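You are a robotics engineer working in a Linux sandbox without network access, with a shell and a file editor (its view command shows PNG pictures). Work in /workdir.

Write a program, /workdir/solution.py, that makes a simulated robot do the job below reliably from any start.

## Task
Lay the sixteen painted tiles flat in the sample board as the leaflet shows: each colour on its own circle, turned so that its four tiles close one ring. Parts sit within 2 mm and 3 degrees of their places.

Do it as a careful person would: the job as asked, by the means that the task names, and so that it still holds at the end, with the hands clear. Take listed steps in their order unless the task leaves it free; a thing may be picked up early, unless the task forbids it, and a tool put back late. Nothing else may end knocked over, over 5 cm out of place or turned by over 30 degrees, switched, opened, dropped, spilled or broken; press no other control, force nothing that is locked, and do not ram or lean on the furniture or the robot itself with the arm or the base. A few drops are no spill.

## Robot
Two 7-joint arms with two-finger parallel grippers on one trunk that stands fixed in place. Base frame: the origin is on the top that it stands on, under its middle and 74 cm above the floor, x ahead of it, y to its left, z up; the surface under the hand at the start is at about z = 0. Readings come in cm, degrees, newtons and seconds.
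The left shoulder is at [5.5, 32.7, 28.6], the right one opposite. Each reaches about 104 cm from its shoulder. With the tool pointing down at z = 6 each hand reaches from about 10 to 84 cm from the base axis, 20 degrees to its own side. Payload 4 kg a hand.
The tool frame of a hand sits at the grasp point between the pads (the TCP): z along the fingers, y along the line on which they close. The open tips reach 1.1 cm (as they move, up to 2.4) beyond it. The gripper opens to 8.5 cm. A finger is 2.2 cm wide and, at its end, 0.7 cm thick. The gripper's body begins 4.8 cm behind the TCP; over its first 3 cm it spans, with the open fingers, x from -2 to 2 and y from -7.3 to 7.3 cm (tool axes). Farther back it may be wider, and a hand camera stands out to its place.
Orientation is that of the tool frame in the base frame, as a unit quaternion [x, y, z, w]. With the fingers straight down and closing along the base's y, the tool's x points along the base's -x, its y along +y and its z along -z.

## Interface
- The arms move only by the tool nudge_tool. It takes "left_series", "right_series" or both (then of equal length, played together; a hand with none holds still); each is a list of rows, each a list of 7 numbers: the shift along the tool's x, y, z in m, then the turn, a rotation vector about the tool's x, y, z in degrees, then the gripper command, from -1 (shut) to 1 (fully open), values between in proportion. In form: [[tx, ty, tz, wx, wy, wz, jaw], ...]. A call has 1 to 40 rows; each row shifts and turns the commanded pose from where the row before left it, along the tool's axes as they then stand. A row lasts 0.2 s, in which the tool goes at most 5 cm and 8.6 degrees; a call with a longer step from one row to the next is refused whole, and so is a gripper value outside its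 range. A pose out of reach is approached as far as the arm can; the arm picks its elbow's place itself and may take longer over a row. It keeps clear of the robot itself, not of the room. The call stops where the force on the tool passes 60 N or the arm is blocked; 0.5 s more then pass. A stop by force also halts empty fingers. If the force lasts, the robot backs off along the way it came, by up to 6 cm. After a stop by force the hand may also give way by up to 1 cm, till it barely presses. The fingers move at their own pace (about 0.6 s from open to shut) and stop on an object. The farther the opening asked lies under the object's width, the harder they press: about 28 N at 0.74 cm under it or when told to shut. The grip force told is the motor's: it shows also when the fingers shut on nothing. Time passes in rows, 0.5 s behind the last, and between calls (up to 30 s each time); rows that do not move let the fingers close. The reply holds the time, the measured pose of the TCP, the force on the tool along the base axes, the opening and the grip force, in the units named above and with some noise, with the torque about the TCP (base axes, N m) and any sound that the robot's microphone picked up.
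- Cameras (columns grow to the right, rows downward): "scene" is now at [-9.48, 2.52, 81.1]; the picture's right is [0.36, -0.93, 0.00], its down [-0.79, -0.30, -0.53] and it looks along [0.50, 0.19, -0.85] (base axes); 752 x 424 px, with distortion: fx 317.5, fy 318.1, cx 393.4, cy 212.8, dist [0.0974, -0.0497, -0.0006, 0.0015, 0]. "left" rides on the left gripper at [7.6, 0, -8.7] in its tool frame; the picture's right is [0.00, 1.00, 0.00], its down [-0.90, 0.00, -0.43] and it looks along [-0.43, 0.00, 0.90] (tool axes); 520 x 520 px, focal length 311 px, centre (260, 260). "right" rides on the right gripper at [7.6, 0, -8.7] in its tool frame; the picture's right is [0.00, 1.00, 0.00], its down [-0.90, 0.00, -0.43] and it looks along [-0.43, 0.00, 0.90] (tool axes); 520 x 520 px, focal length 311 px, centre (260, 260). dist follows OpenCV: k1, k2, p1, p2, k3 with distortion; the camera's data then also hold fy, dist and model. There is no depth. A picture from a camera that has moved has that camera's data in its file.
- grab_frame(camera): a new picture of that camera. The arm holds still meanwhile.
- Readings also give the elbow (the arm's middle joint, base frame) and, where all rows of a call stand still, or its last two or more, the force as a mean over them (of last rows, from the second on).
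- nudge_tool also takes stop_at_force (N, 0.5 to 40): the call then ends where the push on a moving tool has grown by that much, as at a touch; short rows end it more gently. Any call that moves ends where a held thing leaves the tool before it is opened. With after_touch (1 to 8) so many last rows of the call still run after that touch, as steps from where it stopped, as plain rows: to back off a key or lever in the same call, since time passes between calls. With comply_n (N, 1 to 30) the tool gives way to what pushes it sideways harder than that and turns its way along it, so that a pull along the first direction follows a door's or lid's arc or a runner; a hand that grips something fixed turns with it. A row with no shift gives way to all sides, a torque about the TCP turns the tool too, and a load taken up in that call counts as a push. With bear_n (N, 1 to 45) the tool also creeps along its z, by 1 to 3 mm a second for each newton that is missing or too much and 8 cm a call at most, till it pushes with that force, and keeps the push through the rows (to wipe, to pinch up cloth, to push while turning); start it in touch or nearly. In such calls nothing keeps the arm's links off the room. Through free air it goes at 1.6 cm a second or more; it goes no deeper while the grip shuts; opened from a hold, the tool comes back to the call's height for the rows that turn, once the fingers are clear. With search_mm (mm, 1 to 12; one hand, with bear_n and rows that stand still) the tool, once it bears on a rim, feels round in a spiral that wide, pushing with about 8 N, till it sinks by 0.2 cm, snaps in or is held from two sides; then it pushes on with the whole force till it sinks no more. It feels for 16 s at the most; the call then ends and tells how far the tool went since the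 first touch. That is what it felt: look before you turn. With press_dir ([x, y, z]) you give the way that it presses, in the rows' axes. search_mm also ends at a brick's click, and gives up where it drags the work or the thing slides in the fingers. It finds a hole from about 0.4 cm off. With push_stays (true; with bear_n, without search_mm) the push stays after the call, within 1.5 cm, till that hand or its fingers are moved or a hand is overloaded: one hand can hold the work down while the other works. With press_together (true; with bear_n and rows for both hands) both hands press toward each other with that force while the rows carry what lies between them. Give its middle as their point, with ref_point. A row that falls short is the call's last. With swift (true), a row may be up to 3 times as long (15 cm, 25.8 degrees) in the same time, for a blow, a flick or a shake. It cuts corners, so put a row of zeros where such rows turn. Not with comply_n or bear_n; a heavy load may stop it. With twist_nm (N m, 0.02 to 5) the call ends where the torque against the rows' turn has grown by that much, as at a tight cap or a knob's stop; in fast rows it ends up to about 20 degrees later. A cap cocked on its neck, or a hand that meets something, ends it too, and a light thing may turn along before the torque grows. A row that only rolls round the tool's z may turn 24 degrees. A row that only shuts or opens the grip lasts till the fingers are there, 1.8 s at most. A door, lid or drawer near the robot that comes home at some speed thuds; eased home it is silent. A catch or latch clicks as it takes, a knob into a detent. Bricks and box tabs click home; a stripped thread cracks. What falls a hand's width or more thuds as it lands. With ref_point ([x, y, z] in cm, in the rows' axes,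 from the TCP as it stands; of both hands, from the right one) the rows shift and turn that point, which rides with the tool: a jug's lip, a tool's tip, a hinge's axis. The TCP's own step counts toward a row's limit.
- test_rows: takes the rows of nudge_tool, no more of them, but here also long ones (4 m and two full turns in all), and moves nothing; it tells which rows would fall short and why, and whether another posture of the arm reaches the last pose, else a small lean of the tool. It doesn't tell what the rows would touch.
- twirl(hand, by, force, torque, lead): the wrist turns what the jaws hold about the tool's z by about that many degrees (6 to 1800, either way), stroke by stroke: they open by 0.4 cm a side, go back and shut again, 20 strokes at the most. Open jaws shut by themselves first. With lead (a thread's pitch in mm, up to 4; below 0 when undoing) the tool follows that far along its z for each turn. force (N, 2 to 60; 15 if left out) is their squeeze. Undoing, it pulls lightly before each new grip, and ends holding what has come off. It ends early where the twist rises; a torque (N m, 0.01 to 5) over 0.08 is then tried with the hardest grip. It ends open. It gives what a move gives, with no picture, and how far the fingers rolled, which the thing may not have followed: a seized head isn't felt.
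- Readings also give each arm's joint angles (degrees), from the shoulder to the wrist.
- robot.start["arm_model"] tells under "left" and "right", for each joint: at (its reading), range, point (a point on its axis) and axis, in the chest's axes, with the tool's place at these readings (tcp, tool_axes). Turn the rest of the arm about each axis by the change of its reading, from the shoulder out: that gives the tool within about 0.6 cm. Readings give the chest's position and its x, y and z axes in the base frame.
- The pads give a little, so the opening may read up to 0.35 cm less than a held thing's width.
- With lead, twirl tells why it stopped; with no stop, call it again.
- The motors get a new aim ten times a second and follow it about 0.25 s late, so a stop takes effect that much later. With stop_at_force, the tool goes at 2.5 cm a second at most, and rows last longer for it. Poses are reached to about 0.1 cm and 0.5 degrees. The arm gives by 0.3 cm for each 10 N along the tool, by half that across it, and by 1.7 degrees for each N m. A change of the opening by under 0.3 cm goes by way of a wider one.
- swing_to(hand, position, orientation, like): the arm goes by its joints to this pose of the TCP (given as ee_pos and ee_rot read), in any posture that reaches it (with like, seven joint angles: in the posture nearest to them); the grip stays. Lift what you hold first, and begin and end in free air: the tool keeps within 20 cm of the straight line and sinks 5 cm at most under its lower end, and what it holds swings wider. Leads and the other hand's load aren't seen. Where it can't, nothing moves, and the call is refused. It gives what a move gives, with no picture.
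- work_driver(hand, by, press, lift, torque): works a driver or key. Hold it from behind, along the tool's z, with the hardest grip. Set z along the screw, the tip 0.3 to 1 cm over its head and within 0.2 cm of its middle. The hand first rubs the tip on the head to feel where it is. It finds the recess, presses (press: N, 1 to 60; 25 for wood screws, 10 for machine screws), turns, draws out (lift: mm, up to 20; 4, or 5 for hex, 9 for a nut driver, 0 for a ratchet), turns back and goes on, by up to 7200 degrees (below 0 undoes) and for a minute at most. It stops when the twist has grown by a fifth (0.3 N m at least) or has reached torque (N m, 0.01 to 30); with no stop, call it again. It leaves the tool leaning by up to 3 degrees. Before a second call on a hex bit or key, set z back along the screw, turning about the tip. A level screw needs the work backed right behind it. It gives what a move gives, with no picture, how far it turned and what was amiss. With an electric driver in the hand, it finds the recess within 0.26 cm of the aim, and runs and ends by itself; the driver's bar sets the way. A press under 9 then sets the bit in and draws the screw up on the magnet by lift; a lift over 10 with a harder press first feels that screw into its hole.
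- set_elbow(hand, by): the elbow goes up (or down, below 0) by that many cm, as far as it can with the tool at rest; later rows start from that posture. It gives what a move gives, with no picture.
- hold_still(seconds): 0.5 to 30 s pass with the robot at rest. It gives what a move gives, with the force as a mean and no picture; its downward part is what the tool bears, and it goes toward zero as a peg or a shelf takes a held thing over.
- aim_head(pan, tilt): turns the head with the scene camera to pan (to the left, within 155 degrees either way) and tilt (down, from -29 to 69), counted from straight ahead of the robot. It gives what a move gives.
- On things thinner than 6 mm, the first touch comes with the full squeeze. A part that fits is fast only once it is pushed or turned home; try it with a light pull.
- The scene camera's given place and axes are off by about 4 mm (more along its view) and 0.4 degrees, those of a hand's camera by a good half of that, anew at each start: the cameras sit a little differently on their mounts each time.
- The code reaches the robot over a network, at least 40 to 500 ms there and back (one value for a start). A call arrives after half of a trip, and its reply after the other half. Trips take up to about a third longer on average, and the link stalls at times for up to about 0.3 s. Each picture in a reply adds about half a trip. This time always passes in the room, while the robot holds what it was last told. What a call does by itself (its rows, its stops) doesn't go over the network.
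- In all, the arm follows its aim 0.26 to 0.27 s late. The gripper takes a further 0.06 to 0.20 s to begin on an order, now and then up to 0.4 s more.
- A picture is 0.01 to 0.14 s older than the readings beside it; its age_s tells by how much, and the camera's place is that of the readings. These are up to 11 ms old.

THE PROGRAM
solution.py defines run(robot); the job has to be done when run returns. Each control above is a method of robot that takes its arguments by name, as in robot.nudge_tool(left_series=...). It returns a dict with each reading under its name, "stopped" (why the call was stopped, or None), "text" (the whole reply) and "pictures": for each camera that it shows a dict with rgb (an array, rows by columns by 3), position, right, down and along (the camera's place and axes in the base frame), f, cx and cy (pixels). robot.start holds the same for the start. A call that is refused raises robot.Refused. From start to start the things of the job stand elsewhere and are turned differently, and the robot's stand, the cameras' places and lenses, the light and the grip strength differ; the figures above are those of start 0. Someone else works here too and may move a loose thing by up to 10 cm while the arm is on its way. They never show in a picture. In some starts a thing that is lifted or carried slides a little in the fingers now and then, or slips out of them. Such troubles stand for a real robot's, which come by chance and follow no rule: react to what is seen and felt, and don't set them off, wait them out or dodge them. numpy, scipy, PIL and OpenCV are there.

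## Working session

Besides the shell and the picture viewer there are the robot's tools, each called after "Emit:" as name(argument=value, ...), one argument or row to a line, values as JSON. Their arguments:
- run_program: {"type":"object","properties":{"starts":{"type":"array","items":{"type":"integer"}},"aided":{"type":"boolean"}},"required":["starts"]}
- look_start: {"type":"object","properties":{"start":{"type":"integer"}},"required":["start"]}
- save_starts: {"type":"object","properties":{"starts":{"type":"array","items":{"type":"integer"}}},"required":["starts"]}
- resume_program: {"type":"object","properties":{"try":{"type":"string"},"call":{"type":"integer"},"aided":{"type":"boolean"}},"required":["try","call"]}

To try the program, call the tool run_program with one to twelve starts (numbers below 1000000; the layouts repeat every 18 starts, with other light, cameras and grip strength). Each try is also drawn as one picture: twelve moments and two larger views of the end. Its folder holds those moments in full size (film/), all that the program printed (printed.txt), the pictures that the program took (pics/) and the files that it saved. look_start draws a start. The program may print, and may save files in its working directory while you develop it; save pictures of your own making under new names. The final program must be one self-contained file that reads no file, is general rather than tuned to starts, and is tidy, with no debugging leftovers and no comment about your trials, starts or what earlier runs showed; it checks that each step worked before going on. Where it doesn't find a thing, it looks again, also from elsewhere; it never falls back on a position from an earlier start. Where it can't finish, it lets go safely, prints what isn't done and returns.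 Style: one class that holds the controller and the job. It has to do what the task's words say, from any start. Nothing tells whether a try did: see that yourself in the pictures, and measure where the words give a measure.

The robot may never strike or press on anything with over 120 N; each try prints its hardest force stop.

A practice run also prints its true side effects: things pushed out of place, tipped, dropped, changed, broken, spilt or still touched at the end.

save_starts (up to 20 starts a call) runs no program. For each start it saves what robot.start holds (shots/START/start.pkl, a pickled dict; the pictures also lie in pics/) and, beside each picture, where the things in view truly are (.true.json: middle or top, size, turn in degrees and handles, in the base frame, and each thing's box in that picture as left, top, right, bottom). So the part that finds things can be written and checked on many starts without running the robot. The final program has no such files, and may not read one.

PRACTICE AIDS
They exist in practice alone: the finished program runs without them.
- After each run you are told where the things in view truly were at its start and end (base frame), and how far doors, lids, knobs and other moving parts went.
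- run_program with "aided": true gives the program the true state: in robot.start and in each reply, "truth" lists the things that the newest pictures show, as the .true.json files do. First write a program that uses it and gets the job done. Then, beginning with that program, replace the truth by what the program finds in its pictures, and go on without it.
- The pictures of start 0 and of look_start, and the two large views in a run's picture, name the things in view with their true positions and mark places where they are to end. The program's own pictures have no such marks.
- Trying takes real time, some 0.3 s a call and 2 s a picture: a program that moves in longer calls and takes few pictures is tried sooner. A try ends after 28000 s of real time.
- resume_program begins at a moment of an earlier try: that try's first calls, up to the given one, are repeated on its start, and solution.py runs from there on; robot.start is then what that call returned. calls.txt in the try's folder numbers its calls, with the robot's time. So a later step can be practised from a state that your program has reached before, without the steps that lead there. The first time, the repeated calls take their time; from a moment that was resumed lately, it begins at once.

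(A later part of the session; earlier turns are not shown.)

```bash
cd /workdir; ls; ls dev; wc -l dev/p*.py; cat dev/build.py; cat dev/debug.py
```

```text
dev
lay
pics
runs
shots
solution.py
start0
base.py
build.py
debug.py
ed.py
fake.py
fitboard.py
fitstrokes.py
geo.py
ink.npy
load.py
main.py
mktemplate.py
mont.py
p1_head.py
p2_kin.py
p3_move.py
p4_see.py
p5_plan.py
p6_look.py
p7_job.py
t_cover.py
t_follow.py
t_hand.py
t_inhand.py
t_moved.py
t_odd.py
t_park.py
t_probe.py
t_route.py
t_scene.py
x0.npy
x_depth.py
x_offset.py
x_probe.py
x_survey.py
  156 dev/p1_head.py
  242 dev/p2_kin.py
  121 dev/p3_move.py
  383 dev/p4_see.py
  136 dev/p5_plan.py
  147 dev/p6_look.py
  207 dev/p7_job.py
 1392 total
import sys,glob,os
parts=sorted(glob.glob('/workdir/dev/p[0-9]_*.py'))
src=''.join(open(p).read() for p in parts)
open('/workdir/dev/main.py','w').write(src)
if len(sys.argv)>1:
    extra=''.join('\n\n'+open('/workdir/dev/'+a).read() for a in sys.argv[1:] if a!='pure')
    open('/workdir/solution.py','w').write(src+extra)
import time, pickle
np.set_printoptions(suppress=True, precision=2, linewidth=220)
def fmt(w):
    if isinstance(w, (float, np.floating)): return f"{w:.3f}"
    if isinstance(w, (list, tuple)): return "[" + " ".join(fmt(x) for x in w) + "]"
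    return str(w)
class Debug(TileLayer):
    calls = 0
    def note(self, *words):
        print(f"{self.now['clock']:.0f}s/{time.time()-T0:.0f}r/{time.process_time()-P0:.0f}c #{self.calls}", *map(fmt, words), flush=True, file=LOG)
    def command(self, name, aim, **a):
        t=self.now['clock']; stop = super().command(name, aim, **a); self.calls += 1
        if 'leant' in self.now['text']: print('LEANT', self.calls, re.findall(r'.*leant.*', self.now['text'])); self.note('LEANT', re.findall(r'.*leant.*', self.now['text']))
        e = step_between(aim, self.tool_pose(self.arm))
        dq = abs(self.posture(self.arm) - a['like']).max() if 'like' in a else 0
        if VERBOSE or stop or dq > 2: self.note("  ", name, self.arm.name, aim[:3, 3], "err", e, "dq", dq, "dt", self.now['clock']-t, stop, self.now["stopped"], self.now[self.arm.name+'_grip_width'], self.posture(self.arm).round(), "room", self.table and self.clearance(self.arm, self.posture(self.arm)[None], self.board is not None)[0])
        return stop
    def swing(self, tool, posture):
        ok = super().swing(tool, posture)
        if not ok: self.note("REFUSED", self.arm.name, self.posture(self.arm).round(), posture.round(), tool[:3, 3], self.clearance(self.arm, np.linspace(self.posture(self.arm), posture, 9)))
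        return ok
    def can_glide(self, path):
        ok = super().can_glide(path); self.calls += 1
        if not ok: self.note("NOGLIDE", self.robot.test_rows(**{self.arm.name + "_series": self.rows(self.arm.aim, path[:40])})["text"][:300], self.arm.shunned[-1][:3, 3])
        return ok
    def photo(self, arm=None):
        self.calls += 1
        return super().photo(arm)
    def find_missing_tiles(self):
        first = not hasattr(self, 'dumped'); super().find_missing_tiles()
        if first: self.dumped = True; self.dump('survey')
    def dump(self, name):
        pickle.dump(dict(start=self.robot.start, now=self.now, layer=self.layer and self.layer.name, errs=[a.mount_error for a in self.arms],
                         **{k: getattr(self, k) for k in "table table_tint walls leaflet board cells tiles spots doubt".split()}), open(name + '.pkl', 'wb'))
LOG = open("log.txt", "w")
T0, P0, VERBOSE = time.time(), time.process_time(), True
def run(robot):
    L = Debug(robot)
    try: L.work(); print(len(L.laid()), "laid", round(time.time()-T0), "s real", round(time.process_time()-P0), "s cpu")
    finally: L.dump('end')
```

```bash
cd /workdir; cat dev/p1_head.py dev/p2_kin.py
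```

```text
"""Lay the sixteen painted tiles in the sample board, colour by colour as the leaflet shows.

Lengths are in cm and angles in degrees.  A pose is a 4 x 4 matrix, in the base frame unless
said otherwise.  A tile's pose sits in the middle of its painted face, with the centre of its
quarter ring at the corner towards -x, -y.  The board's pose sits on the table, under the
middle of its four panes, with the label towards -y.
"""
import re
from contextlib import suppress
from itertools import islice, product
from types import SimpleNamespace as Record

import cv2
import numpy as np
from numpy.linalg import inv, norm
from scipy.interpolate import make_interp_spline
from scipy.optimize import least_squares, linear_sum_assignment
from scipy.sparse.csgraph import dijkstra
from scipy.spatial import cKDTree
from scipy.spatial.distance import cdist
from scipy.spatial.transform import Rotation

# The colours in the leaflet's order, each with the share of red, green and blue that it absorbs.
INKS = {"orange": (0.03, 0.36, 0.85), "blue": (0.82, 0.60, 0.18),
        "green": (0.80, 0.38, 0.74), "grey": (0.60, 0.57, 0.51)}

TILE_WIDTH, TILE_HEIGHT = 5.0, 0.9
# One half of a tile's ornament, from the ring's corner: (darkness, half width, course).
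STROKES = [
    (0.99, 0.13, [(0.74, 0.91), (1.30, 1.74), (1.49, 2.42), (1.33, 3.25), (0.82, 3.58), (0.52, 3.16)]),
    (0.77, 0.09, [(4.41, 4.73), (3.72, 4.53), (3.20, 4.46), (3.07, 4.19), (3.43, 3.99)]),
    (0.77, 0.09, [(1.36, 1.35), (1.90, 2.19), (2.02, 2.59), (1.97, 2.92)]),
    (0.73, 0.09, [(0.48, 1.39), (0.72, 1.89), (0.66, 2.31)]),
    (0.74, 0.10, [(2.39, 4.72), (2.70, 4.80), (3.30, 4.83)]),
    (1.00, 0.10, [(1.72, 1.72), (2.46, 2.46)]), (0.74, 0.11, [(3.76, 3.76), (4.33, 4.33)]),
    (0.30, 0.42, [(1.16, 1.16), (2.10, 2.10)]), (0.25, 0.14, [(0.17, 0.17), (0.91, 0.91)]),
    (1.00, 0.29, [(0.67, 3.20)]), (1.00, 0.20, [(1.90, 3.20)]), (1.00, 0.26, [(2.65, 2.65)]),
    (1.00, 0.13, [(0.55, 2.20)]), (0.95, 0.08, [(1.89, 4.84)]), (0.34, 0.46, [(4.93, 4.93)])]

BOARD_HALF, LABEL_WIDTH = 12.6, 1.6
FLOOR_Z, FRAME_Z = 1.8, 2.2
PANES = np.array([(-6.0, 6.0), (6.0, 6.0), (-6.0, -6.0), (6.0, -6.0)])
PANE_HALF, CELL_OFFSET, CIRCLE_RADII = 5.21, 2.65, (4.12, 4.6)

# The leaflet's stand: its length, and its profile as (depth behind the front edge, height).
LEAFLET_LENGTH, LEAFLET_PROFILE = 42.0, [(0.0, 0.0), (13.3, 26.7), (14.6, 26.7), (19.5, 0.0)]

# The robot as balls.  Upright arm: (link, height, offset along the bending axes, radius).
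ARM_BALLS = [(0, 4, 0, 4.9), (0, 11, 0, 4.9), (1, 17, 0, 4.9), (1, 23, 0, 5.2),
             (1, 28.6, 2.4, 5.2), (1, 28.6, -2.4, 5.2), (2, 36, 0, 5.6), (2, 42, 0, 5.0),
             (2, 48, 0, 4.9), (3, 54, 0, 4.9), (3, 60, 0, 5.0), (3, 65, 0, 5.4),
             (3, 70.7, 2.2, 5.1), (3, 70.7, -2.2, 5.1), (4, 77, 0, 5.2), (4, 83, 0, 4.6),
             (4, 89, 0, 4.1), (5, 95, 0, 4.2), (5, 102.1, 1.5, 4.2), (5, 102.1, -1.5, 4.2),
             (6, 107, 0, 4.2), (6, 112, 0, 4.0), (6, 117, 0, 4.0)]
# Hand, in the tool frame, and the head's mast, in the base frame: (x, y, z, radius).
HAND_BALLS = [(5, 2.2, -17, 3.0), (5, -2.2, -17, 3.0), (4.8, 0, -12.3, 2.2), (7.8, 0, -9.8, 2.9),
              (-4, 0, -12.5, 2.0), (0, 0, -11.5, 4.2), (0, 0, -7.8, 3.6),
              (0, 4.7, -5.8, 2.5), (0, -4.7, -5.8, 2.5)]
FINGER_BALLS = [(0, 4.0, -2.2, 1.9), (0, -4.0, -2.2, 1.9), (0, 3.4, 0.7, 1.3), (0, -3.4, 0.7, 1.3)]
MAST_BALLS = ([(0, 0, 2, 5.0), (0, 0, 5, 4.8), (-10, 0, 78, 11.0)]
              + [(x, y, 10.3, 2.4) for x in np.arange(-10, 5.8, 2.6) for y in (-0.9, 0.9)]
              + [(1.2 - 0.17 * z, 0, z, 2.4) for z in np.arange(13, 70, 3.0)])
# How far the finger tips reach beyond the TCP, by opening.
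TIP_REACH = ([2.1, 4.3, 5.0, 5.8, 6.8, 8.5], [2.39, 2.24, 2.12, 1.95, 1.70, 1.12])
DOWN = np.diag([-1.0, 1.0, -1.0, 1.0])

ATTEMPTS = 8       # how often the job is taken up again after trouble
MARGIN = 1.0       # room kept round the arm
SELF_GAP = 1.6     # further room between the arms' parts, where the robot keeps clear by itself
CARRY_Z = 5.2      # height of a carried tile's face
WIDE, OPEN, SHUT = 8.5, 6.2, 0.0        # openings of the fingers
DEEP, PLAIN, SHALLOW, SCANT = 0.7, 0.6, 0.5, 0.3    # how far the finger tips reach down a tile's sides


def frame(x=0.0, y=0.0, z=0.0, yaw=0.0, pitch=0.0):
    cz, sz, cy, sy = (f(np.radians(angle)) for angle in (yaw, pitch) for f in (np.cos, np.sin))
    return np.array([[cz * cy, -sz, cz * sy, x], [sz * cy, cz, sz * sy, y], [-sy, 0, cy, z], [0, 0, 0, 1]])


def motion(step):
    """The pose made of a shift and a rotation vector."""
    pose = frame(*step[:3])
    pose[:3, :3] = Rotation.from_rotvec(step[3:], degrees=True).as_matrix()
    return pose


def step_between(start, end):
    """The shift and rotation vector, in the axes of start, that lead to end."""
    change = inv(start) @ end
    return np.r_[change[:3, 3], Rotation.from_matrix(change[:3, :3]).as_rotvec(degrees=True)]


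def gap(start, end):
    """The distance and the angle between two poses."""
    step = step_between(start, end)
    return norm(step[:3]), norm(step[3:])


def near(start, end, distance, angle):
    return np.less(gap(start, end), (distance, angle)).all()


def raised(pose, height):
    return frame(z=height) @ pose


def apply(pose, points):
    return np.asarray(points) @ pose[:3, :3].T + pose[:3, 3]


def yaw_of(pose):
    return np.degrees(np.arctan2(pose[1, 0] - pose[0, 1], pose[0, 0] + pose[1, 1]))


def tilt_of(pose):
    return np.degrees(np.arccos(min(1.0, abs(pose[2, 2]))))


def wrapped(angle):
    return (angle + 180) % 360 - 180


def lattice(xs, ys, zs):
    """All points with these coordinates; the axes of the result run along x, y and z."""
    return np.stack(np.meshgrid(xs, ys, zs, indexing="ij"), -1).squeeze().astype(float)


def circle(angles):
    return np.c_[np.cos(np.radians(angles)), np.sin(np.radians(angles)), np.zeros(len(angles))]


def blurred(image, sigma, valid=None):
    """The image smoothed; if a mask is given, from its valid pixels alone."""
    if valid is None:
        return cv2.GaussianBlur(np.asarray(image, np.float32), (0, 0), sigma)
    return (blurred((image.T * valid.T).T, sigma).T / (blurred(valid, sigma).T + 1e-6)).T


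class TileLayer:
    """The controller of the two arms, and the job."""

    def __init__(self, robot):
        self.robot, self.now = robot, robot.start
        self.random = np.random.default_rng(0)
        self.arms = [self.model_arm(name) for name in ("right", "left")]
        self.arm = self.arms[0]     # the arm at work; the other one is parked
        self.layer = None           # the arm that lays the tiles; the other one only fetches
        self.ornament = self.paint_ornament()
        self.outlines = self.outline_board()
        self.table_tint = self.table = self.walls = self.leaflet = self.board = None
        self.cells = []             # the sixteen places in the board
        self.tiles = []             # the tiles that lie loose
        self.held = None            # the tile in the fingers, with its pose in the tool frame
        self.setbacks = 0           # moves that failed in a row; they make the next plan vary
        self.spots = self.doubt = None   # points on the table, and how likely a tile hides at each

    # ------------------------------------------------------------------ the arms' geometry

    def model_arm(self, name):
        """An arm's joints and balls, as they stand when it is upright."""
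        model = self.now["arm_model"][name]
        axes = np.array(model["axis"]) / norm(model["axis"], axis=1)[:, None]
        points = np.array(model["point"]) + self.now["chest position"]
        tool = frame(*np.add(model["tcp"], self.now["chest position"]))
        tool[:3, :3] = Rotation.from_matrix(np.transpose(model["tool_axes"])).as_matrix()
        arm = Record(name=name, limits=np.array(model["range"]), screws=self.screws(axes, points))
        back = self.links(arm, -np.array([model["at"]]))[0]
        arm.axes = np.array([link[:3, :3] @ axis for link, axis in zip(back, axes)])
        arm.points = np.array([apply(link, point) for link, point in zip(back, points)])
        arm.screws, arm.tool = self.screws(arm.axes, arm.points), back[7] @ tool
        arm.shoulder = np.r_[arm.points[0, :2], arm.points[1, 2]]
        arm.lengths = np.diff([*arm.points[1::2, 2], arm.tool[2, 3]])
        arm.signs = np.sign(arm.axes.sum(1))

        balls = np.array([(link, arm.shoulder[0], arm.shoulder[1] + side, height, radius)
                          for link, height, side, radius in ARM_BALLS]
                         + [(7, *apply(arm.tool, ball[:3]), ball[3]) for ball in HAND_BALLS + FINGER_BALLS])
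        arm.ball_link, arm.ball_centre, arm.ball_radius = balls[:, 0].astype(int), balls[:, 1:4], balls[:, 4]
        arm.ball_pairs = np.nonzero(balls[:, None, 3] - balls[None, :, 3] > 40)

        arm.aim, arm.opening = self.tool_pose(arm), self.now[name + "_grip_width"]
        arm.mount = inv(arm.aim) @ self.camera_pose(self.now["pictures"][name])
        arm.mount_error, arm.parked = np.zeros(6), False
        arm.shunned = []    # poses of the tool that the robot could not get to
        return arm

    @staticmethod
    def screws(axes, points):
        screws = np.zeros((7, 4, 4))
        screws[:, :3, :3] = np.cross(np.eye(3), axes[:, None])
        screws[:, :3, 3] = np.cross(points, axes)
        return screws

    @staticmethod
    def links(arm, postures):
        """For each posture, how the foot and the seven links have moved from upright."""
        angles = np.radians(postures)[:, :, None, None]
        turns = np.eye(4) + np.sin(angles) * arm.screws + (1 - np.cos(angles)) * (arm.screws @ arm.screws)
        links = np.tile(np.eye(4), (len(postures), 8, 1, 1))
        for joint in range(7):
            links[:, joint + 1] = links[:, joint] @ turns[:, joint]
        return links

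    def tools(self, arm, postures):
        return self.links(arm, postures)[:, 7] @ arm.tool

    def balls(self, arm, postures):
        links = self.links(arm, postures)[:, arm.ball_link, :3]
        return np.einsum("nbij,bj->nbi", links[..., :3], arm.ball_centre) + links[..., 3]

    def converge(self, arm, postures, goals, rounds):
        """Bring the tool to the goals by the least joint motion; tell which postures got there."""
        for _ in range(rounds):
            links = self.links(arm, postures)
            tools = links[:, 7] @ arm.tool
            axes = np.einsum("njab,jb->nja", links[:, :7, :3, :3], arm.axes)
            points = np.einsum("njab,jb->nja", links[:, :7, :3, :3], arm.points) + links[:, :7, :3, 3]
            jacobian = np.concatenate([np.cross(axes, tools[:, None, :3, 3] - points), 30 * axes], 2)
            turn = 15 * np.cross(tools[:, :3, :3], goals[..., :3, :3], axis=-2).sum(2)
            error = np.concatenate([goals[..., :3, 3] - tools[:, :3, 3], turn], 1)
            pull = np.linalg.solve(jacobian.transpose(0, 2, 1) @ jacobian + 0.02 * np.eye(6), error[..., None])
            postures = postures + np.clip(np.degrees(jacobian @ pull)[..., 0], -15, 15)
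        return postures, norm(error, axis=1) < 0.15

    def postures(self, arm, goals):
        """The postures that reach these tool poses, each with the index of its pose."""
        goals = np.reshape(goals, (-1, 4, 4))
        upper, fore, hand = arm.lengths
        spans = goals[:, :3, 3] - hand * goals[:, :3, 2] - arm.shoulder
        in_reach = [i for i, span in enumerate(spans) if 24 < norm(span) < upper + fore - 0.15]
        if not in_reach:
            return np.zeros((0, 7)), np.zeros(0, int)
        index, swivel = np.array(list(product(in_reach, range(-75, 76, 15)))).T
        span, swivel = spans[index], np.radians(swivel)[:, None]
        length = norm(span, axis=1, keepdims=True)
        side = np.cross([0, 0, 1], span)
        side /= norm(side, axis=1, keepdims=True) + 1e-9
        along = (upper ** 2 - fore ** 2 + length ** 2) / (2 * length)
        elbow = along * span / length + np.sqrt(upper ** 2 - along ** 2) * (
            np.cos(swivel) * np.cross(span / length, side) + np.sin(swivel) * side)

        angles, turned = [], Rotation.identity(len(index))
        wanted = Rotation.from_matrix(goals[index, :3, :3] @ arm.tool[:3, :3].T)
        for direction in (elbow, span - elbow, goals[index, :3, 2]):
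            x, y, z = turned.inv().apply(direction).T
            angles += [np.arctan2(y, x), np.arctan2(np.hypot(x, y), z)]
            turned = turned * Rotation.from_euler("ZY", np.transpose(angles[-2:]))
        angles = np.degrees([*angles, (turned.inv() * wanted).as_rotvec()[:, 2]]).T
        twin = angles * [1, 1, 1, 1, 1, -1, 1] + [0, 0, 0, 0, 180, 0, 180]   # the wrist bent the other way round
        angles, index = wrapped(np.r_[angles, twin]), np.r_[index, index]
        postures = angles * arm.signs
        good = (abs(angles[:, 0] + angles[:, 2]) < 160) & (self.joint_room(arm, postures) > 0)
        postures, reached = self.converge(arm, postures[good], goals[index[good]], 4)
        reached &= self.joint_room(arm, postures) > 3
        return postures[reached], index[good][reached]

    @staticmethod
    def joint_room(arm, postures):
        return np.minimum(postures - arm.limits[:, 0], arm.limits[:, 1] - postures).min(-1)

    def follow(self, arm, postures, path):
        """The postures that the arm goes through along a path, from each of these starts."""
        course, able = [postures], np.ones(len(postures), bool)
        for pose in path:
            postures, reached = self.converge(arm, postures, pose, 3)
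            able &= reached & (self.joint_room(arm, postures) > 3) & (abs(postures - course[-1]).max(1) < 14)
            course.append(postures)
            if not able.any():
                break
        return np.stack(course, 1), able

    # ------------------------------------------------------------------ room to move

    def robot_balls(self, without=None):
        """The mast and the arms as centres and radii.  An arm parks before the other one moves."""
        mast, arms = np.array(MAST_BALLS), [arm for arm in self.arms if arm is not without]
        postures = [self.park_posture(arm) if without and arm is self.arm else self.posture(arm) for arm in arms]
        return (np.vstack([mast[:, :3]] + [self.balls(arm, q[None])[0] for arm, q in zip(arms, postures)]),
                np.concatenate([mast[:, 3]] + [arm.ball_radius for arm in arms]))

    def leaflet_distance(self, points):
        if self.leaflet is None:    # until it is found, it may stand anywhere ahead
            return np.maximum(points[..., 2] - LEAFLET_PROFILE[1][1], 22 - points[..., 0])
        local = apply(inv(self.leaflet), points)
        profile = np.array(LEAFLET_PROFILE)
        sides, offsets = np.diff(profile, axis=0), local[..., None, 1:] - profile[:-1]
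        outside = ((offsets @ [[0, -1], [1, 0]] * sides).sum(-1) / norm(sides, axis=1)).max(-1)
        return np.hypot(outside.clip(0), (abs(local[..., 0]) - LEAFLET_LENGTH / 2 - 1.2).clip(0))

    def free_distances(self, arm, points):
        """How far these points are from the rest of the robot, the walls and the leaflet, along the first axis."""
        centres, radii = self.robot_balls(without=arm)
        radii[len(MAST_BALLS):] += SELF_GAP
        robot = (cdist(points.reshape(-1, 3), centres) - radii).min(1).reshape(points.shape[:-1])
        flat = apply(inv(self.table.pose), points)[..., :2]
        walls = np.minimum(flat - self.walls[0], self.walls[1] - flat).min(-1)
        return np.array([robot, walls + 3 * (points[..., 2] < 8), self.leaflet_distance(points)])

    def board_distance(self, points):
        """How far these points lie beside the board."""
        local = apply(inv(self.board @ frame(y=-LABEL_WIDTH / 2)), points)[..., :2]
        return (abs(local) - [BOARD_HALF, BOARD_HALF + LABEL_WIDTH / 2]).max(-1)

    def clearances(self, arm, postures, working=False):
        """For each kind of obstacle, the arm's room in each posture.  Working fingers may come down to the table."""
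        balls = self.balls(arm, postures)
        first, second = arm.ball_pairs
        own = norm(balls[:, first] - balls[:, second], axis=2) - arm.ball_radius[first] - arm.ball_radius[second]
        rooms, hand = [own.min(1) - SELF_GAP], arm.ball_link == 7
        for tool in arm.shunned:
            there = apply(tool @ inv(arm.tool), arm.ball_centre[hand])
            rooms.append(norm(balls[:, hand] - there, axis=2).max(1) - 2)
        moving = arm.ball_link > 1
        balls, radii = balls[:, moving], arm.ball_radius[moving]
        height = balls[..., 2] - FLOOR_Z - TILE_HEIGHT
        if working:
            height += FLOOR_Z * (self.board_distance(balls) > radii)
            height[:, -len(FINGER_BALLS):] = np.inf
        return np.array([*rooms, (height - radii).min(1), *(self.free_distances(arm, balls) - radii).min(2)])

    def clearance(self, arm, postures, working=False):
        return self.clearances(arm, postures, working).min(0)

    def finger_room(self, tool, opening, others):
        """The height of the fingers above the table, the board and these tiles, at any grip."""
        points = apply(tool, np.vstack([
            lattice([-1.15, -0.6, 0, 0.6, 1.15], np.outer([-1, 1], width / 2 + np.array([0.05, 0.4, 0.8])).ravel(),
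                    np.interp(width, *TIP_REACH) - np.array([0, 0.6, 1.2, 2.0])).reshape(-1, 3)
            for width in (TILE_WIDTH, opening)]))
        ground = FRAME_Z * (self.board_distance(points) < 0.15)
        for pose in others:
            local = apply(inv(pose), points)
            over = abs(local[:, :2]).max(1) < TILE_WIDTH / 2 + 0.15
            ground = np.maximum(ground, over * (points[:, 2] - local[:, 2]))
        return (points[:, 2] - ground).min()

    def swing_is_clear(self, arm, start, end):
        """Whether the margin is kept on the way; near an end that lacks it, less will do."""
        span = abs(end - start).max()
        for stride in (15, 2):
            turned = np.linspace(0, span, 3 + int(span / stride))
            rooms = self.clearances(arm, np.linspace(start, end, len(turned)))
            needed = np.minimum(rooms[:, :1] + turned / 20, rooms[:, -1:] + turned[::-1] / 20) - 0.2
            if (rooms < needed.clip(max=MARGIN)).any():
                return False
        return True

    def route(self, arm, goal):
        """Postures that lead from the present one to the goal by clear swings, or None."""
        ends = np.array([self.posture(arm), goal])
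        if self.swing_is_clear(arm, *ends):
            return [goal]
        stops, lifted, tools = [self.park_posture(arm)[None]], ends, self.tools(arm, ends)
        for height in range(4, 37, 4):
            lifted = self.converge(arm, lifted, frame(z=height) @ tools, 3)[0]
            if height % 12 == 4:
                stops.append(lifted)
        side, upright = np.sign(arm.shoulder[1]), ends * arm.signs
        upright[:, :4], upright[:, 5] = (-10 * side, 4, -75 * side, 45), 20 * np.sign(upright[:, 5])
        upright *= arm.signs    # here the shoulder and the wrist can turn on the spot, with the elbow tucked in
        stops += [upright, np.c_[np.tile(stops[0][:, :4], (2, 1)), upright[:, 4:]]]
        for (first, second), spread in product([lifted, *zip(ends, ends), *zip(lifted, upright)], (10, 30)):
            share = self.random.random((100, 1))
            stops.append(share * first + (1 - share) * second + self.random.normal(0, spread, (100, 7)))
        stops = np.vstack([ends] + [some[(self.joint_room(arm, some) > 5)
                                         & (self.clearance(arm, some) > MARGIN + 0.5)][:15] for some in stops])
        cost, clear = cdist(stops, stops) + 20, set()
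        for _ in range(1000):
            before = dijkstra(cost, indices=0, return_predecessors=True)[1]
            if before[1] < 0:
                break
            path = [1]
            while path[0] != 0:
                path.insert(0, before[path[0]])
            for leg in zip(path, path[1:]):
                if leg not in clear and not self.swing_is_clear(arm, *stops[list(leg)]):
                    cost[leg] = cost[leg[::-1]] = 0
                    break
                clear.add(leg)
            else:
                return stops[path[1:]]
        return None

    def park_posture(self, arm):
        """Upright, with the hand high up: out of the other arm's way and the head's view."""
        side = np.sign(arm.shoulder[1])
        return np.array([-40 * side, 11, 36 * side, 42, 0, 85, 0]) * arm.signs

    def clear_postures(self, arm, tools, working=False):
        """The postures with room round the arm that reach these poses, each with its pose's index."""
        postures, index = self.postures(arm, tools)
        clear = self.clearance(arm, postures, working) > MARGIN
        return postures[clear], index[clear]

    def effort(self, arm, postures):
        """Roughly the seconds that it takes to get to each of these postures."""
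        return abs(postures - self.posture(arm)).max(-1) / 15 + 20 * (arm is not self.arm)
```

```bash
cd /workdir; cat dev/p3_move.py
```

```text
    # ------------------------------------------------------------------ moving

    def posture(self, arm):
        return np.array(self.now[arm.name + "_joint angles"])

    def tool_pose(self, arm):
        pose = frame(*self.now[arm.name + "_ee_pos"])
        pose[:3, :3] = Rotation.from_quat(self.now[arm.name + "_ee_rot"]).as_matrix()
        return pose

    def command(self, name, aim, **arguments):
        """Move the working arm; return why it was stopped, if it was."""
        self.now = getattr(self.robot, name)(**arguments)
        reached = self.tool_pose(self.arm)
        distance, angle = gap(aim, reached)
        self.arm.aim = reached if self.now["stopped"] or distance > 0.6 or angle > 2 else aim
        self.arm.parked = False
        if self.held and self.arm.opening == SHUT and not self.holding():
            return "the tile is not in the fingers"
        if not self.now["stopped"] and (distance > 1.5 or angle > 5):
            self.arm.shunned.append(reached)
            return "it fell short"
        return self.now["stopped"]

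    def holding(self):
        return self.now[self.arm.name + "_grip_width"] > TILE_WIDTH - 1

    @staticmethod
    def path(start, end, stride=3.0):
        """Poses along the straight way to end, one for each row."""
        step, shift = step_between(start, end), end[:3, 3] - start[:3, 3]
        count = int(max(norm(shift) / stride, norm(step[3:]) / 7)) + 1
        return [frame(*shift * share) @ start @ motion(np.r_[0, 0, 0, step[3:] * share])
                for share in np.arange(1, count + 1) / count]

    def rows(self, start, path):
        jaw = self.arm.opening / 4.25 - 1
        return [[*(step_between(a, b) / [100, 100, 100, 1, 1, 1]).tolist(), min(jaw, 1.0)]
                for a, b in zip([start, *path], path)]

    def glide(self, path, **options):
        """Lead the tool through these poses; return why it was stopped, if it was."""
        for first in range(0, len(path), 40):
            part = path[first:first + 40]
            stop = self.command("nudge_tool", part[-1], **options,
                                **{self.arm.name + "_series": self.rows(self.arm.aim, part)})
            if stop:
                return stop
        return None

    def can_glide(self, path):
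        """Ask the robot whether it can lead the tool through these poses."""
        reply = self.robot.test_rows(**{self.arm.name + "_series": self.rows(self.arm.aim, path[:40])})
        short = re.search(r"fall short: rows? (\d+)", reply["text"])
        if short:
            self.arm.shunned.append(path[int(short[1]) - 1])
        return not short

    def lift(self, height):
        return self.glide(self.path(self.arm.aim, raised(self.arm.aim, height), 1.5))

    def set_opening(self, opening):
        before, self.arm.opening = self.arm.opening, opening
        return self.glide([self.arm.aim] * 3 * (opening != before))

    def swing(self, tool, posture):
        """Go by the joints to a pose of the tool; tell whether the robot took the order."""
        try:
            stop = self.command("swing_to", tool, hand=self.arm.name, position=tool[:3, 3].tolist(),
                                orientation=Rotation.from_matrix(tool[:3, :3]).as_quat().tolist(),
                                like=posture.tolist())
        except self.robot.Refused:
            return False
        if stop:
            raise RuntimeError(f"the {self.arm.name} arm was stopped: {stop}")
        return True

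    def lead_to(self, tool):
        """Lead the tool straight to a pose by short swings: unlike rows, they leave the elbow where it is foreseen."""
        path = [self.arm.aim, *self.path(self.arm.aim, tool, 0.5)]
        (course,), (able,) = self.follow(self.arm, self.posture(self.arm)[None], path[1:])
        places = self.tools(self.arm, np.linspace(course[0], course[-1], 9))[:, :3, 3]
        if able and len(path) > 6 and cdist(places, np.array(path)[:, :3, 3]).min(1).max() > 0.6:
            self.lead_to(path[len(path) // 2])
            self.lead_to(tool)
        elif not (able and self.swing(tool, course[-1])) and (stop := self.glide(path[1:] + [tool] * 2)):
            raise RuntimeError(f"the {self.arm.name} arm was stopped: {stop}")

    def swing_straight(self, goal, splits=4):
        """Swing to a posture, in halves where one swing strays or is refused; tell whether it got there."""
        course = np.linspace(self.posture(self.arm), goal, 21)
        tools = self.tools(self.arm, course)
        places = tools[:, :3, 3]
        stray = norm(places - np.linspace(places[0], places[-1], 21), axis=1).max()
        if stray < 15 and places[:, 2].min() > places[[0, -1], 2].min() - 3 and self.swing(tools[-1], goal):
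            return abs(self.posture(self.arm) - goal).max() < 15
        if splits:
            return self.swing_straight(course[10], splits - 1) and self.swing_straight(goal, splits - 1)
        self.arm.shunned.append(tools[-1])
        return False

    def travel(self, goal):
        """Bring the working arm through free air to a posture; tell whether it got there."""
        for _ in range(4):
            route = self.route(self.arm, goal)
            if route is not None and all(map(self.swing_straight, route)):
                return True
        self.arm.shunned.append(self.tools(self.arm, goal[None])[0])
        return False

    def park(self):
        if not self.arm.parked and not self.travel(self.park_posture(self.arm)):
            self.arm.shunned.clear()
            raise RuntimeError(f"the {self.arm.name} arm found no free way up")
        self.arm.parked = True

    def work_with(self, arm):
        if arm is not self.arm:
            self.park()
            self.arm = arm
```

```bash
cd /workdir; cat dev/p7_job.py
```

```text
    # ------------------------------------------------------------------ handling a tile

    def check_board(self, view):
        """Follow the board in a close view of it."""
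        board, share = self.fit_board([view], self.board, (0.5, 0.25, 0.2))
        if share < 0.5:
            raise RuntimeError("the board has been moved")
        self.board = board

    def approach(self, move):
        """Look at the move's tile from close by; tell whether the move can be made as the tile lies now."""
        self.work_with(move.arm)
        self.set_opening(move.opening)
        if not self.travel(move.posture):
            return False
        self.notice(self.photo(self.arm))
        move.tile = next((tile for tile in self.tiles
                          if tile.colour == move.tile.colour and near(tile.pose, move.tile.pose, 1.2, 8)), None)
        if not move.tile:
            return False
        stations = self.stations(move)
        return (self.room_to_take(move) > -0.03 and len(self.clear_postures(self.arm, stations[0], working=True)[0]) > 0
                and self.can_glide([stations[0], *self.path_through(stations)]))

    def carry(self, move):
        """Take the tile and carry it to above its goal."""
        take, lifted, over, _ = self.stations(move)
        self.lead_to(take)
        self.forget(move.tile)
        self.held = Record(pose=inv(move.grip), origin=lifted)
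        stop = self.set_opening(SHUT) or self.glide(self.path(take, lifted, 1.2))
        if stop:
            raise RuntimeError(f"lifting the {move.tile.colour} tile was stopped: {stop}")
        self.lead_to(over)

    def set_down(self, height):
        """Lower the held tile to the table, by feel over this last height."""
        onto_table = raised(self.arm.aim, TILE_HEIGHT - 0.2 - (self.arm.aim @ self.held.pose)[2, 3])
        if self.arm.aim[2, 3] > onto_table[2, 3] + height:
            self.glide(self.path(self.arm.aim, raised(onto_table, height), 1.0))
        self.glide(self.path(self.arm.aim, onto_table, 0.12), stop_at_force=4)

    def release(self):
        """Open the fingers and back off, straight up at first."""
        self.suspect((self.arm.aim @ self.held.pose)[:3, 3] * [1, 1, 0], 3 if self.holding() else 7)
        self.set_opening(WIDE if self.now[self.arm.name + "_grip_width"] > OPEN - 0.6 else OPEN)
        self.held, away = None, self.backed_off(self.arm.aim)
        self.lift(1.5)
        with suppress(RuntimeError):
            self.lead_to(away)

    def lay(self, cell):
        """Set the held tile into the cell, going by a picture that shows them both."""
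        view = self.photo(self.arm)
        self.check_board(view)
        tile = self.fit_tile(view, view.tool @ self.held.pose, view.open)
        if not tile:
            raise RuntimeError("the tile in the fingers is not to be made out")
        self.note("in hand", step_between(self.held.pose, inv(view.tool) @ tile.pose), tile.match, self.now[self.arm.name + "_grip_width"])
        self.held.pose = inv(view.tool) @ tile.pose
        seated = self.board @ cell.pose @ inv(self.held.pose)
        height = max(0.06, 0.08 - self.finger_room(seated, OPEN, self.laid()))
        self.lead_to(raised(seated, max(height, FRAME_Z - FLOOR_Z) + 0.2))
        self.note("poised", step_between(self.board @ cell.pose, self.tool_pose(self.arm) @ self.held.pose))
        self.lead_to(raised(seated, height))
        self.note("lowered", height, step_between(self.board @ cell.pose, self.tool_pose(self.arm) @ self.held.pose), self.now[self.arm.name + "_contact_force"])

    def press_home(self, tile):
        """Look closely at a tile that lies askew in its cell, and slide it in under the finger tips."""
        cell, reach = self.cell_under(tile), frame(z=-TIP_REACH[1][0])
        cell.presses += 1
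        self.work_with(self.layer)
        self.set_opening(OPEN)
        view = self.look_from(self.arm, [frame(*tile.pose[:3, 3] + [0, 0, 6.5], yaw_of(self.board) + yaw) @ DOWN @ reach
                                         for yaw in range(0, 360, 30)])
        if not view:
            return
        self.check_board(view)
        self.notice(view)
        tile = next((tile for tile in self.tiles if self.cell_under(tile) is cell), None)
        if not tile:
            return
        above, goal = self.arm.aim, self.board @ cell.pose
        touch = frame(*tile.pose[:3, 3], yaw_of(above @ DOWN)) @ DOWN @ reach
        turn = wrapped(yaw_of(goal) - yaw_of(tile.pose))
        home = frame(*goal[:2, 3], tile.pose[2, 3], yaw_of(above @ DOWN) + turn) @ DOWN @ reach
        self.set_opening(SHUT)
        self.lead_to(raised(touch, 0.25))
        self.arm.aim = touch
        self.glide([touch] * 6 + self.path(touch, home, 0.1)
                   + [frame(*0.15 * point) @ home for point in circle(range(0, 361, 45))] + [home] * 2, bear_n=5)
        self.note("pressed", step_between(home, self.tool_pose(self.arm)), self.now[self.arm.name + "_contact_force"])
        self.forget(tile, spread=2)
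        self.lift(1.5)
        self.arm.opening = OPEN
        self.glide(self.path(self.arm.aim, above) + [above] * 3)
        self.notice(self.photo(self.arm))

    def move_tile(self, move):
        """Carry out a move, and look where the tile has ended up."""
        self.note("move", move.arm.name, move.tile.colour, move.tile.pose[:3, 3], yaw_of(move.tile.pose), "to", move.goal[:3, 3], "lean", tilt_of(move.grip), "skew", yaw_of(move.skew), move.cost, move.posture)
        self.setbacks += 1
        if not self.approach(move):
            return
        try:
            self.carry(move)
            if move.cell:
                self.lay(move.cell)
            else:
                self.set_down(1.2)
            self.setbacks = 0
        except RuntimeError:
            self.now = self.robot.hold_still(seconds=1)
            if not self.held or self.holding():
                raise
            print(f"The {move.tile.colour} tile is not in the fingers; looking for it.")
            self.lift(1.5)
        self.release()
        self.notice(self.photo(self.arm))

    def let_go(self):
        """Bring a held tile back to where it was taken, and raise the hand."""
        if self.held:
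            with suppress(RuntimeError):
                self.lift(max(0.0, CARRY_Z - (self.arm.aim @ self.held.pose)[2, 3]))
                self.lead_to(self.held.origin)
            if self.holding():
                self.set_down(CARRY_Z)
            self.release()
        elif self.arm.aim[2, 3] < 8:
            self.lift(7)

    # ------------------------------------------------------------------ the job

    def raise_hands(self):
        """Lift both hands straight up, clear of all that stands on the table."""
        for arm in self.arms:
            self.arm = arm
            self.lift(max(0.0, 46 - arm.aim[2, 3]))
        self.now = self.robot.aim_head(pan=0, tilt=62)
        self.find_table([self.photo()])
        self.find_walls(elbow_room=7.9)     # enough to pass upright on the way to parking

    def lay_colour(self, colour):
        for _ in range(30):
            self.find_missing_tiles()
            if not self.empty_cells(colour):
                return
            self.find_leaflet(self.photo())
            askew = [tile for tile in self.tiles
                     if tile.colour == colour and (cell := self.cell_under(tile)) and cell.presses < 4]
            if askew:
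                self.press_home(askew[0])
            elif move := self.plan_next(colour):
                self.move_tile(move)
            else:
                for arm in self.arms:
                    arm.shunned.clear()
                raise RuntimeError(f"no {colour} tile is within sight and reach")
        raise RuntimeError(f"the {colour} tiles do not go into place")

    def inspect(self, colour):
        """Look at a finished ring again; a tile that is not seen to be seated counts as loose."""
        cells = [cell for cell in self.cells if cell.colour == colour]
        middle = apply(self.board, np.mean([cell.pose[:3, 3] for cell in cells], 0))
        view = self.look_from(self.layer, [self.viewpoint(self.layer, middle, yaw, lean, 19)
                                           for yaw, lean in product(range(0, 360, 15), (10, 25))])
        if view:
            self.check_board(view)
            for cell in cells:
                cell.filled, cell.presses = False, min(cell.presses, 2)
            self.notice(view)
            for cell in self.empty_cells(colour):
                self.suspect((self.board @ cell.pose)[:3, 3], 2)

    def lay_all(self):
        self.take_stock()
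        for colour in INKS:
            self.lay_colour(colour)
        for colour in INKS:
            self.inspect(colour)
            self.lay_colour(colour)
        self.park()

    def work(self):
        """Do the job; after any trouble let go, take stock afresh and go on from there."""
        for _ in range(ATTEMPTS):
            try:
                self.let_go()
                if self.table is None:
                    self.raise_hands()
                self.lay_all()
                print("All sixteen tiles are laid.")
                return
            except (RuntimeError, self.robot.Refused) as trouble:
                print(f"Trouble: {trouble}.")
        with suppress(RuntimeError, self.robot.Refused):
            self.let_go()
            if self.table:
                self.park()
        missing = [f"{len(self.empty_cells(colour)) if self.cells else 4} {colour}" for colour in INKS]
        print(f"Not done; tiles that are not laid: {', '.join(missing)}.")


def run(robot):
    TileLayer(robot).work()
```

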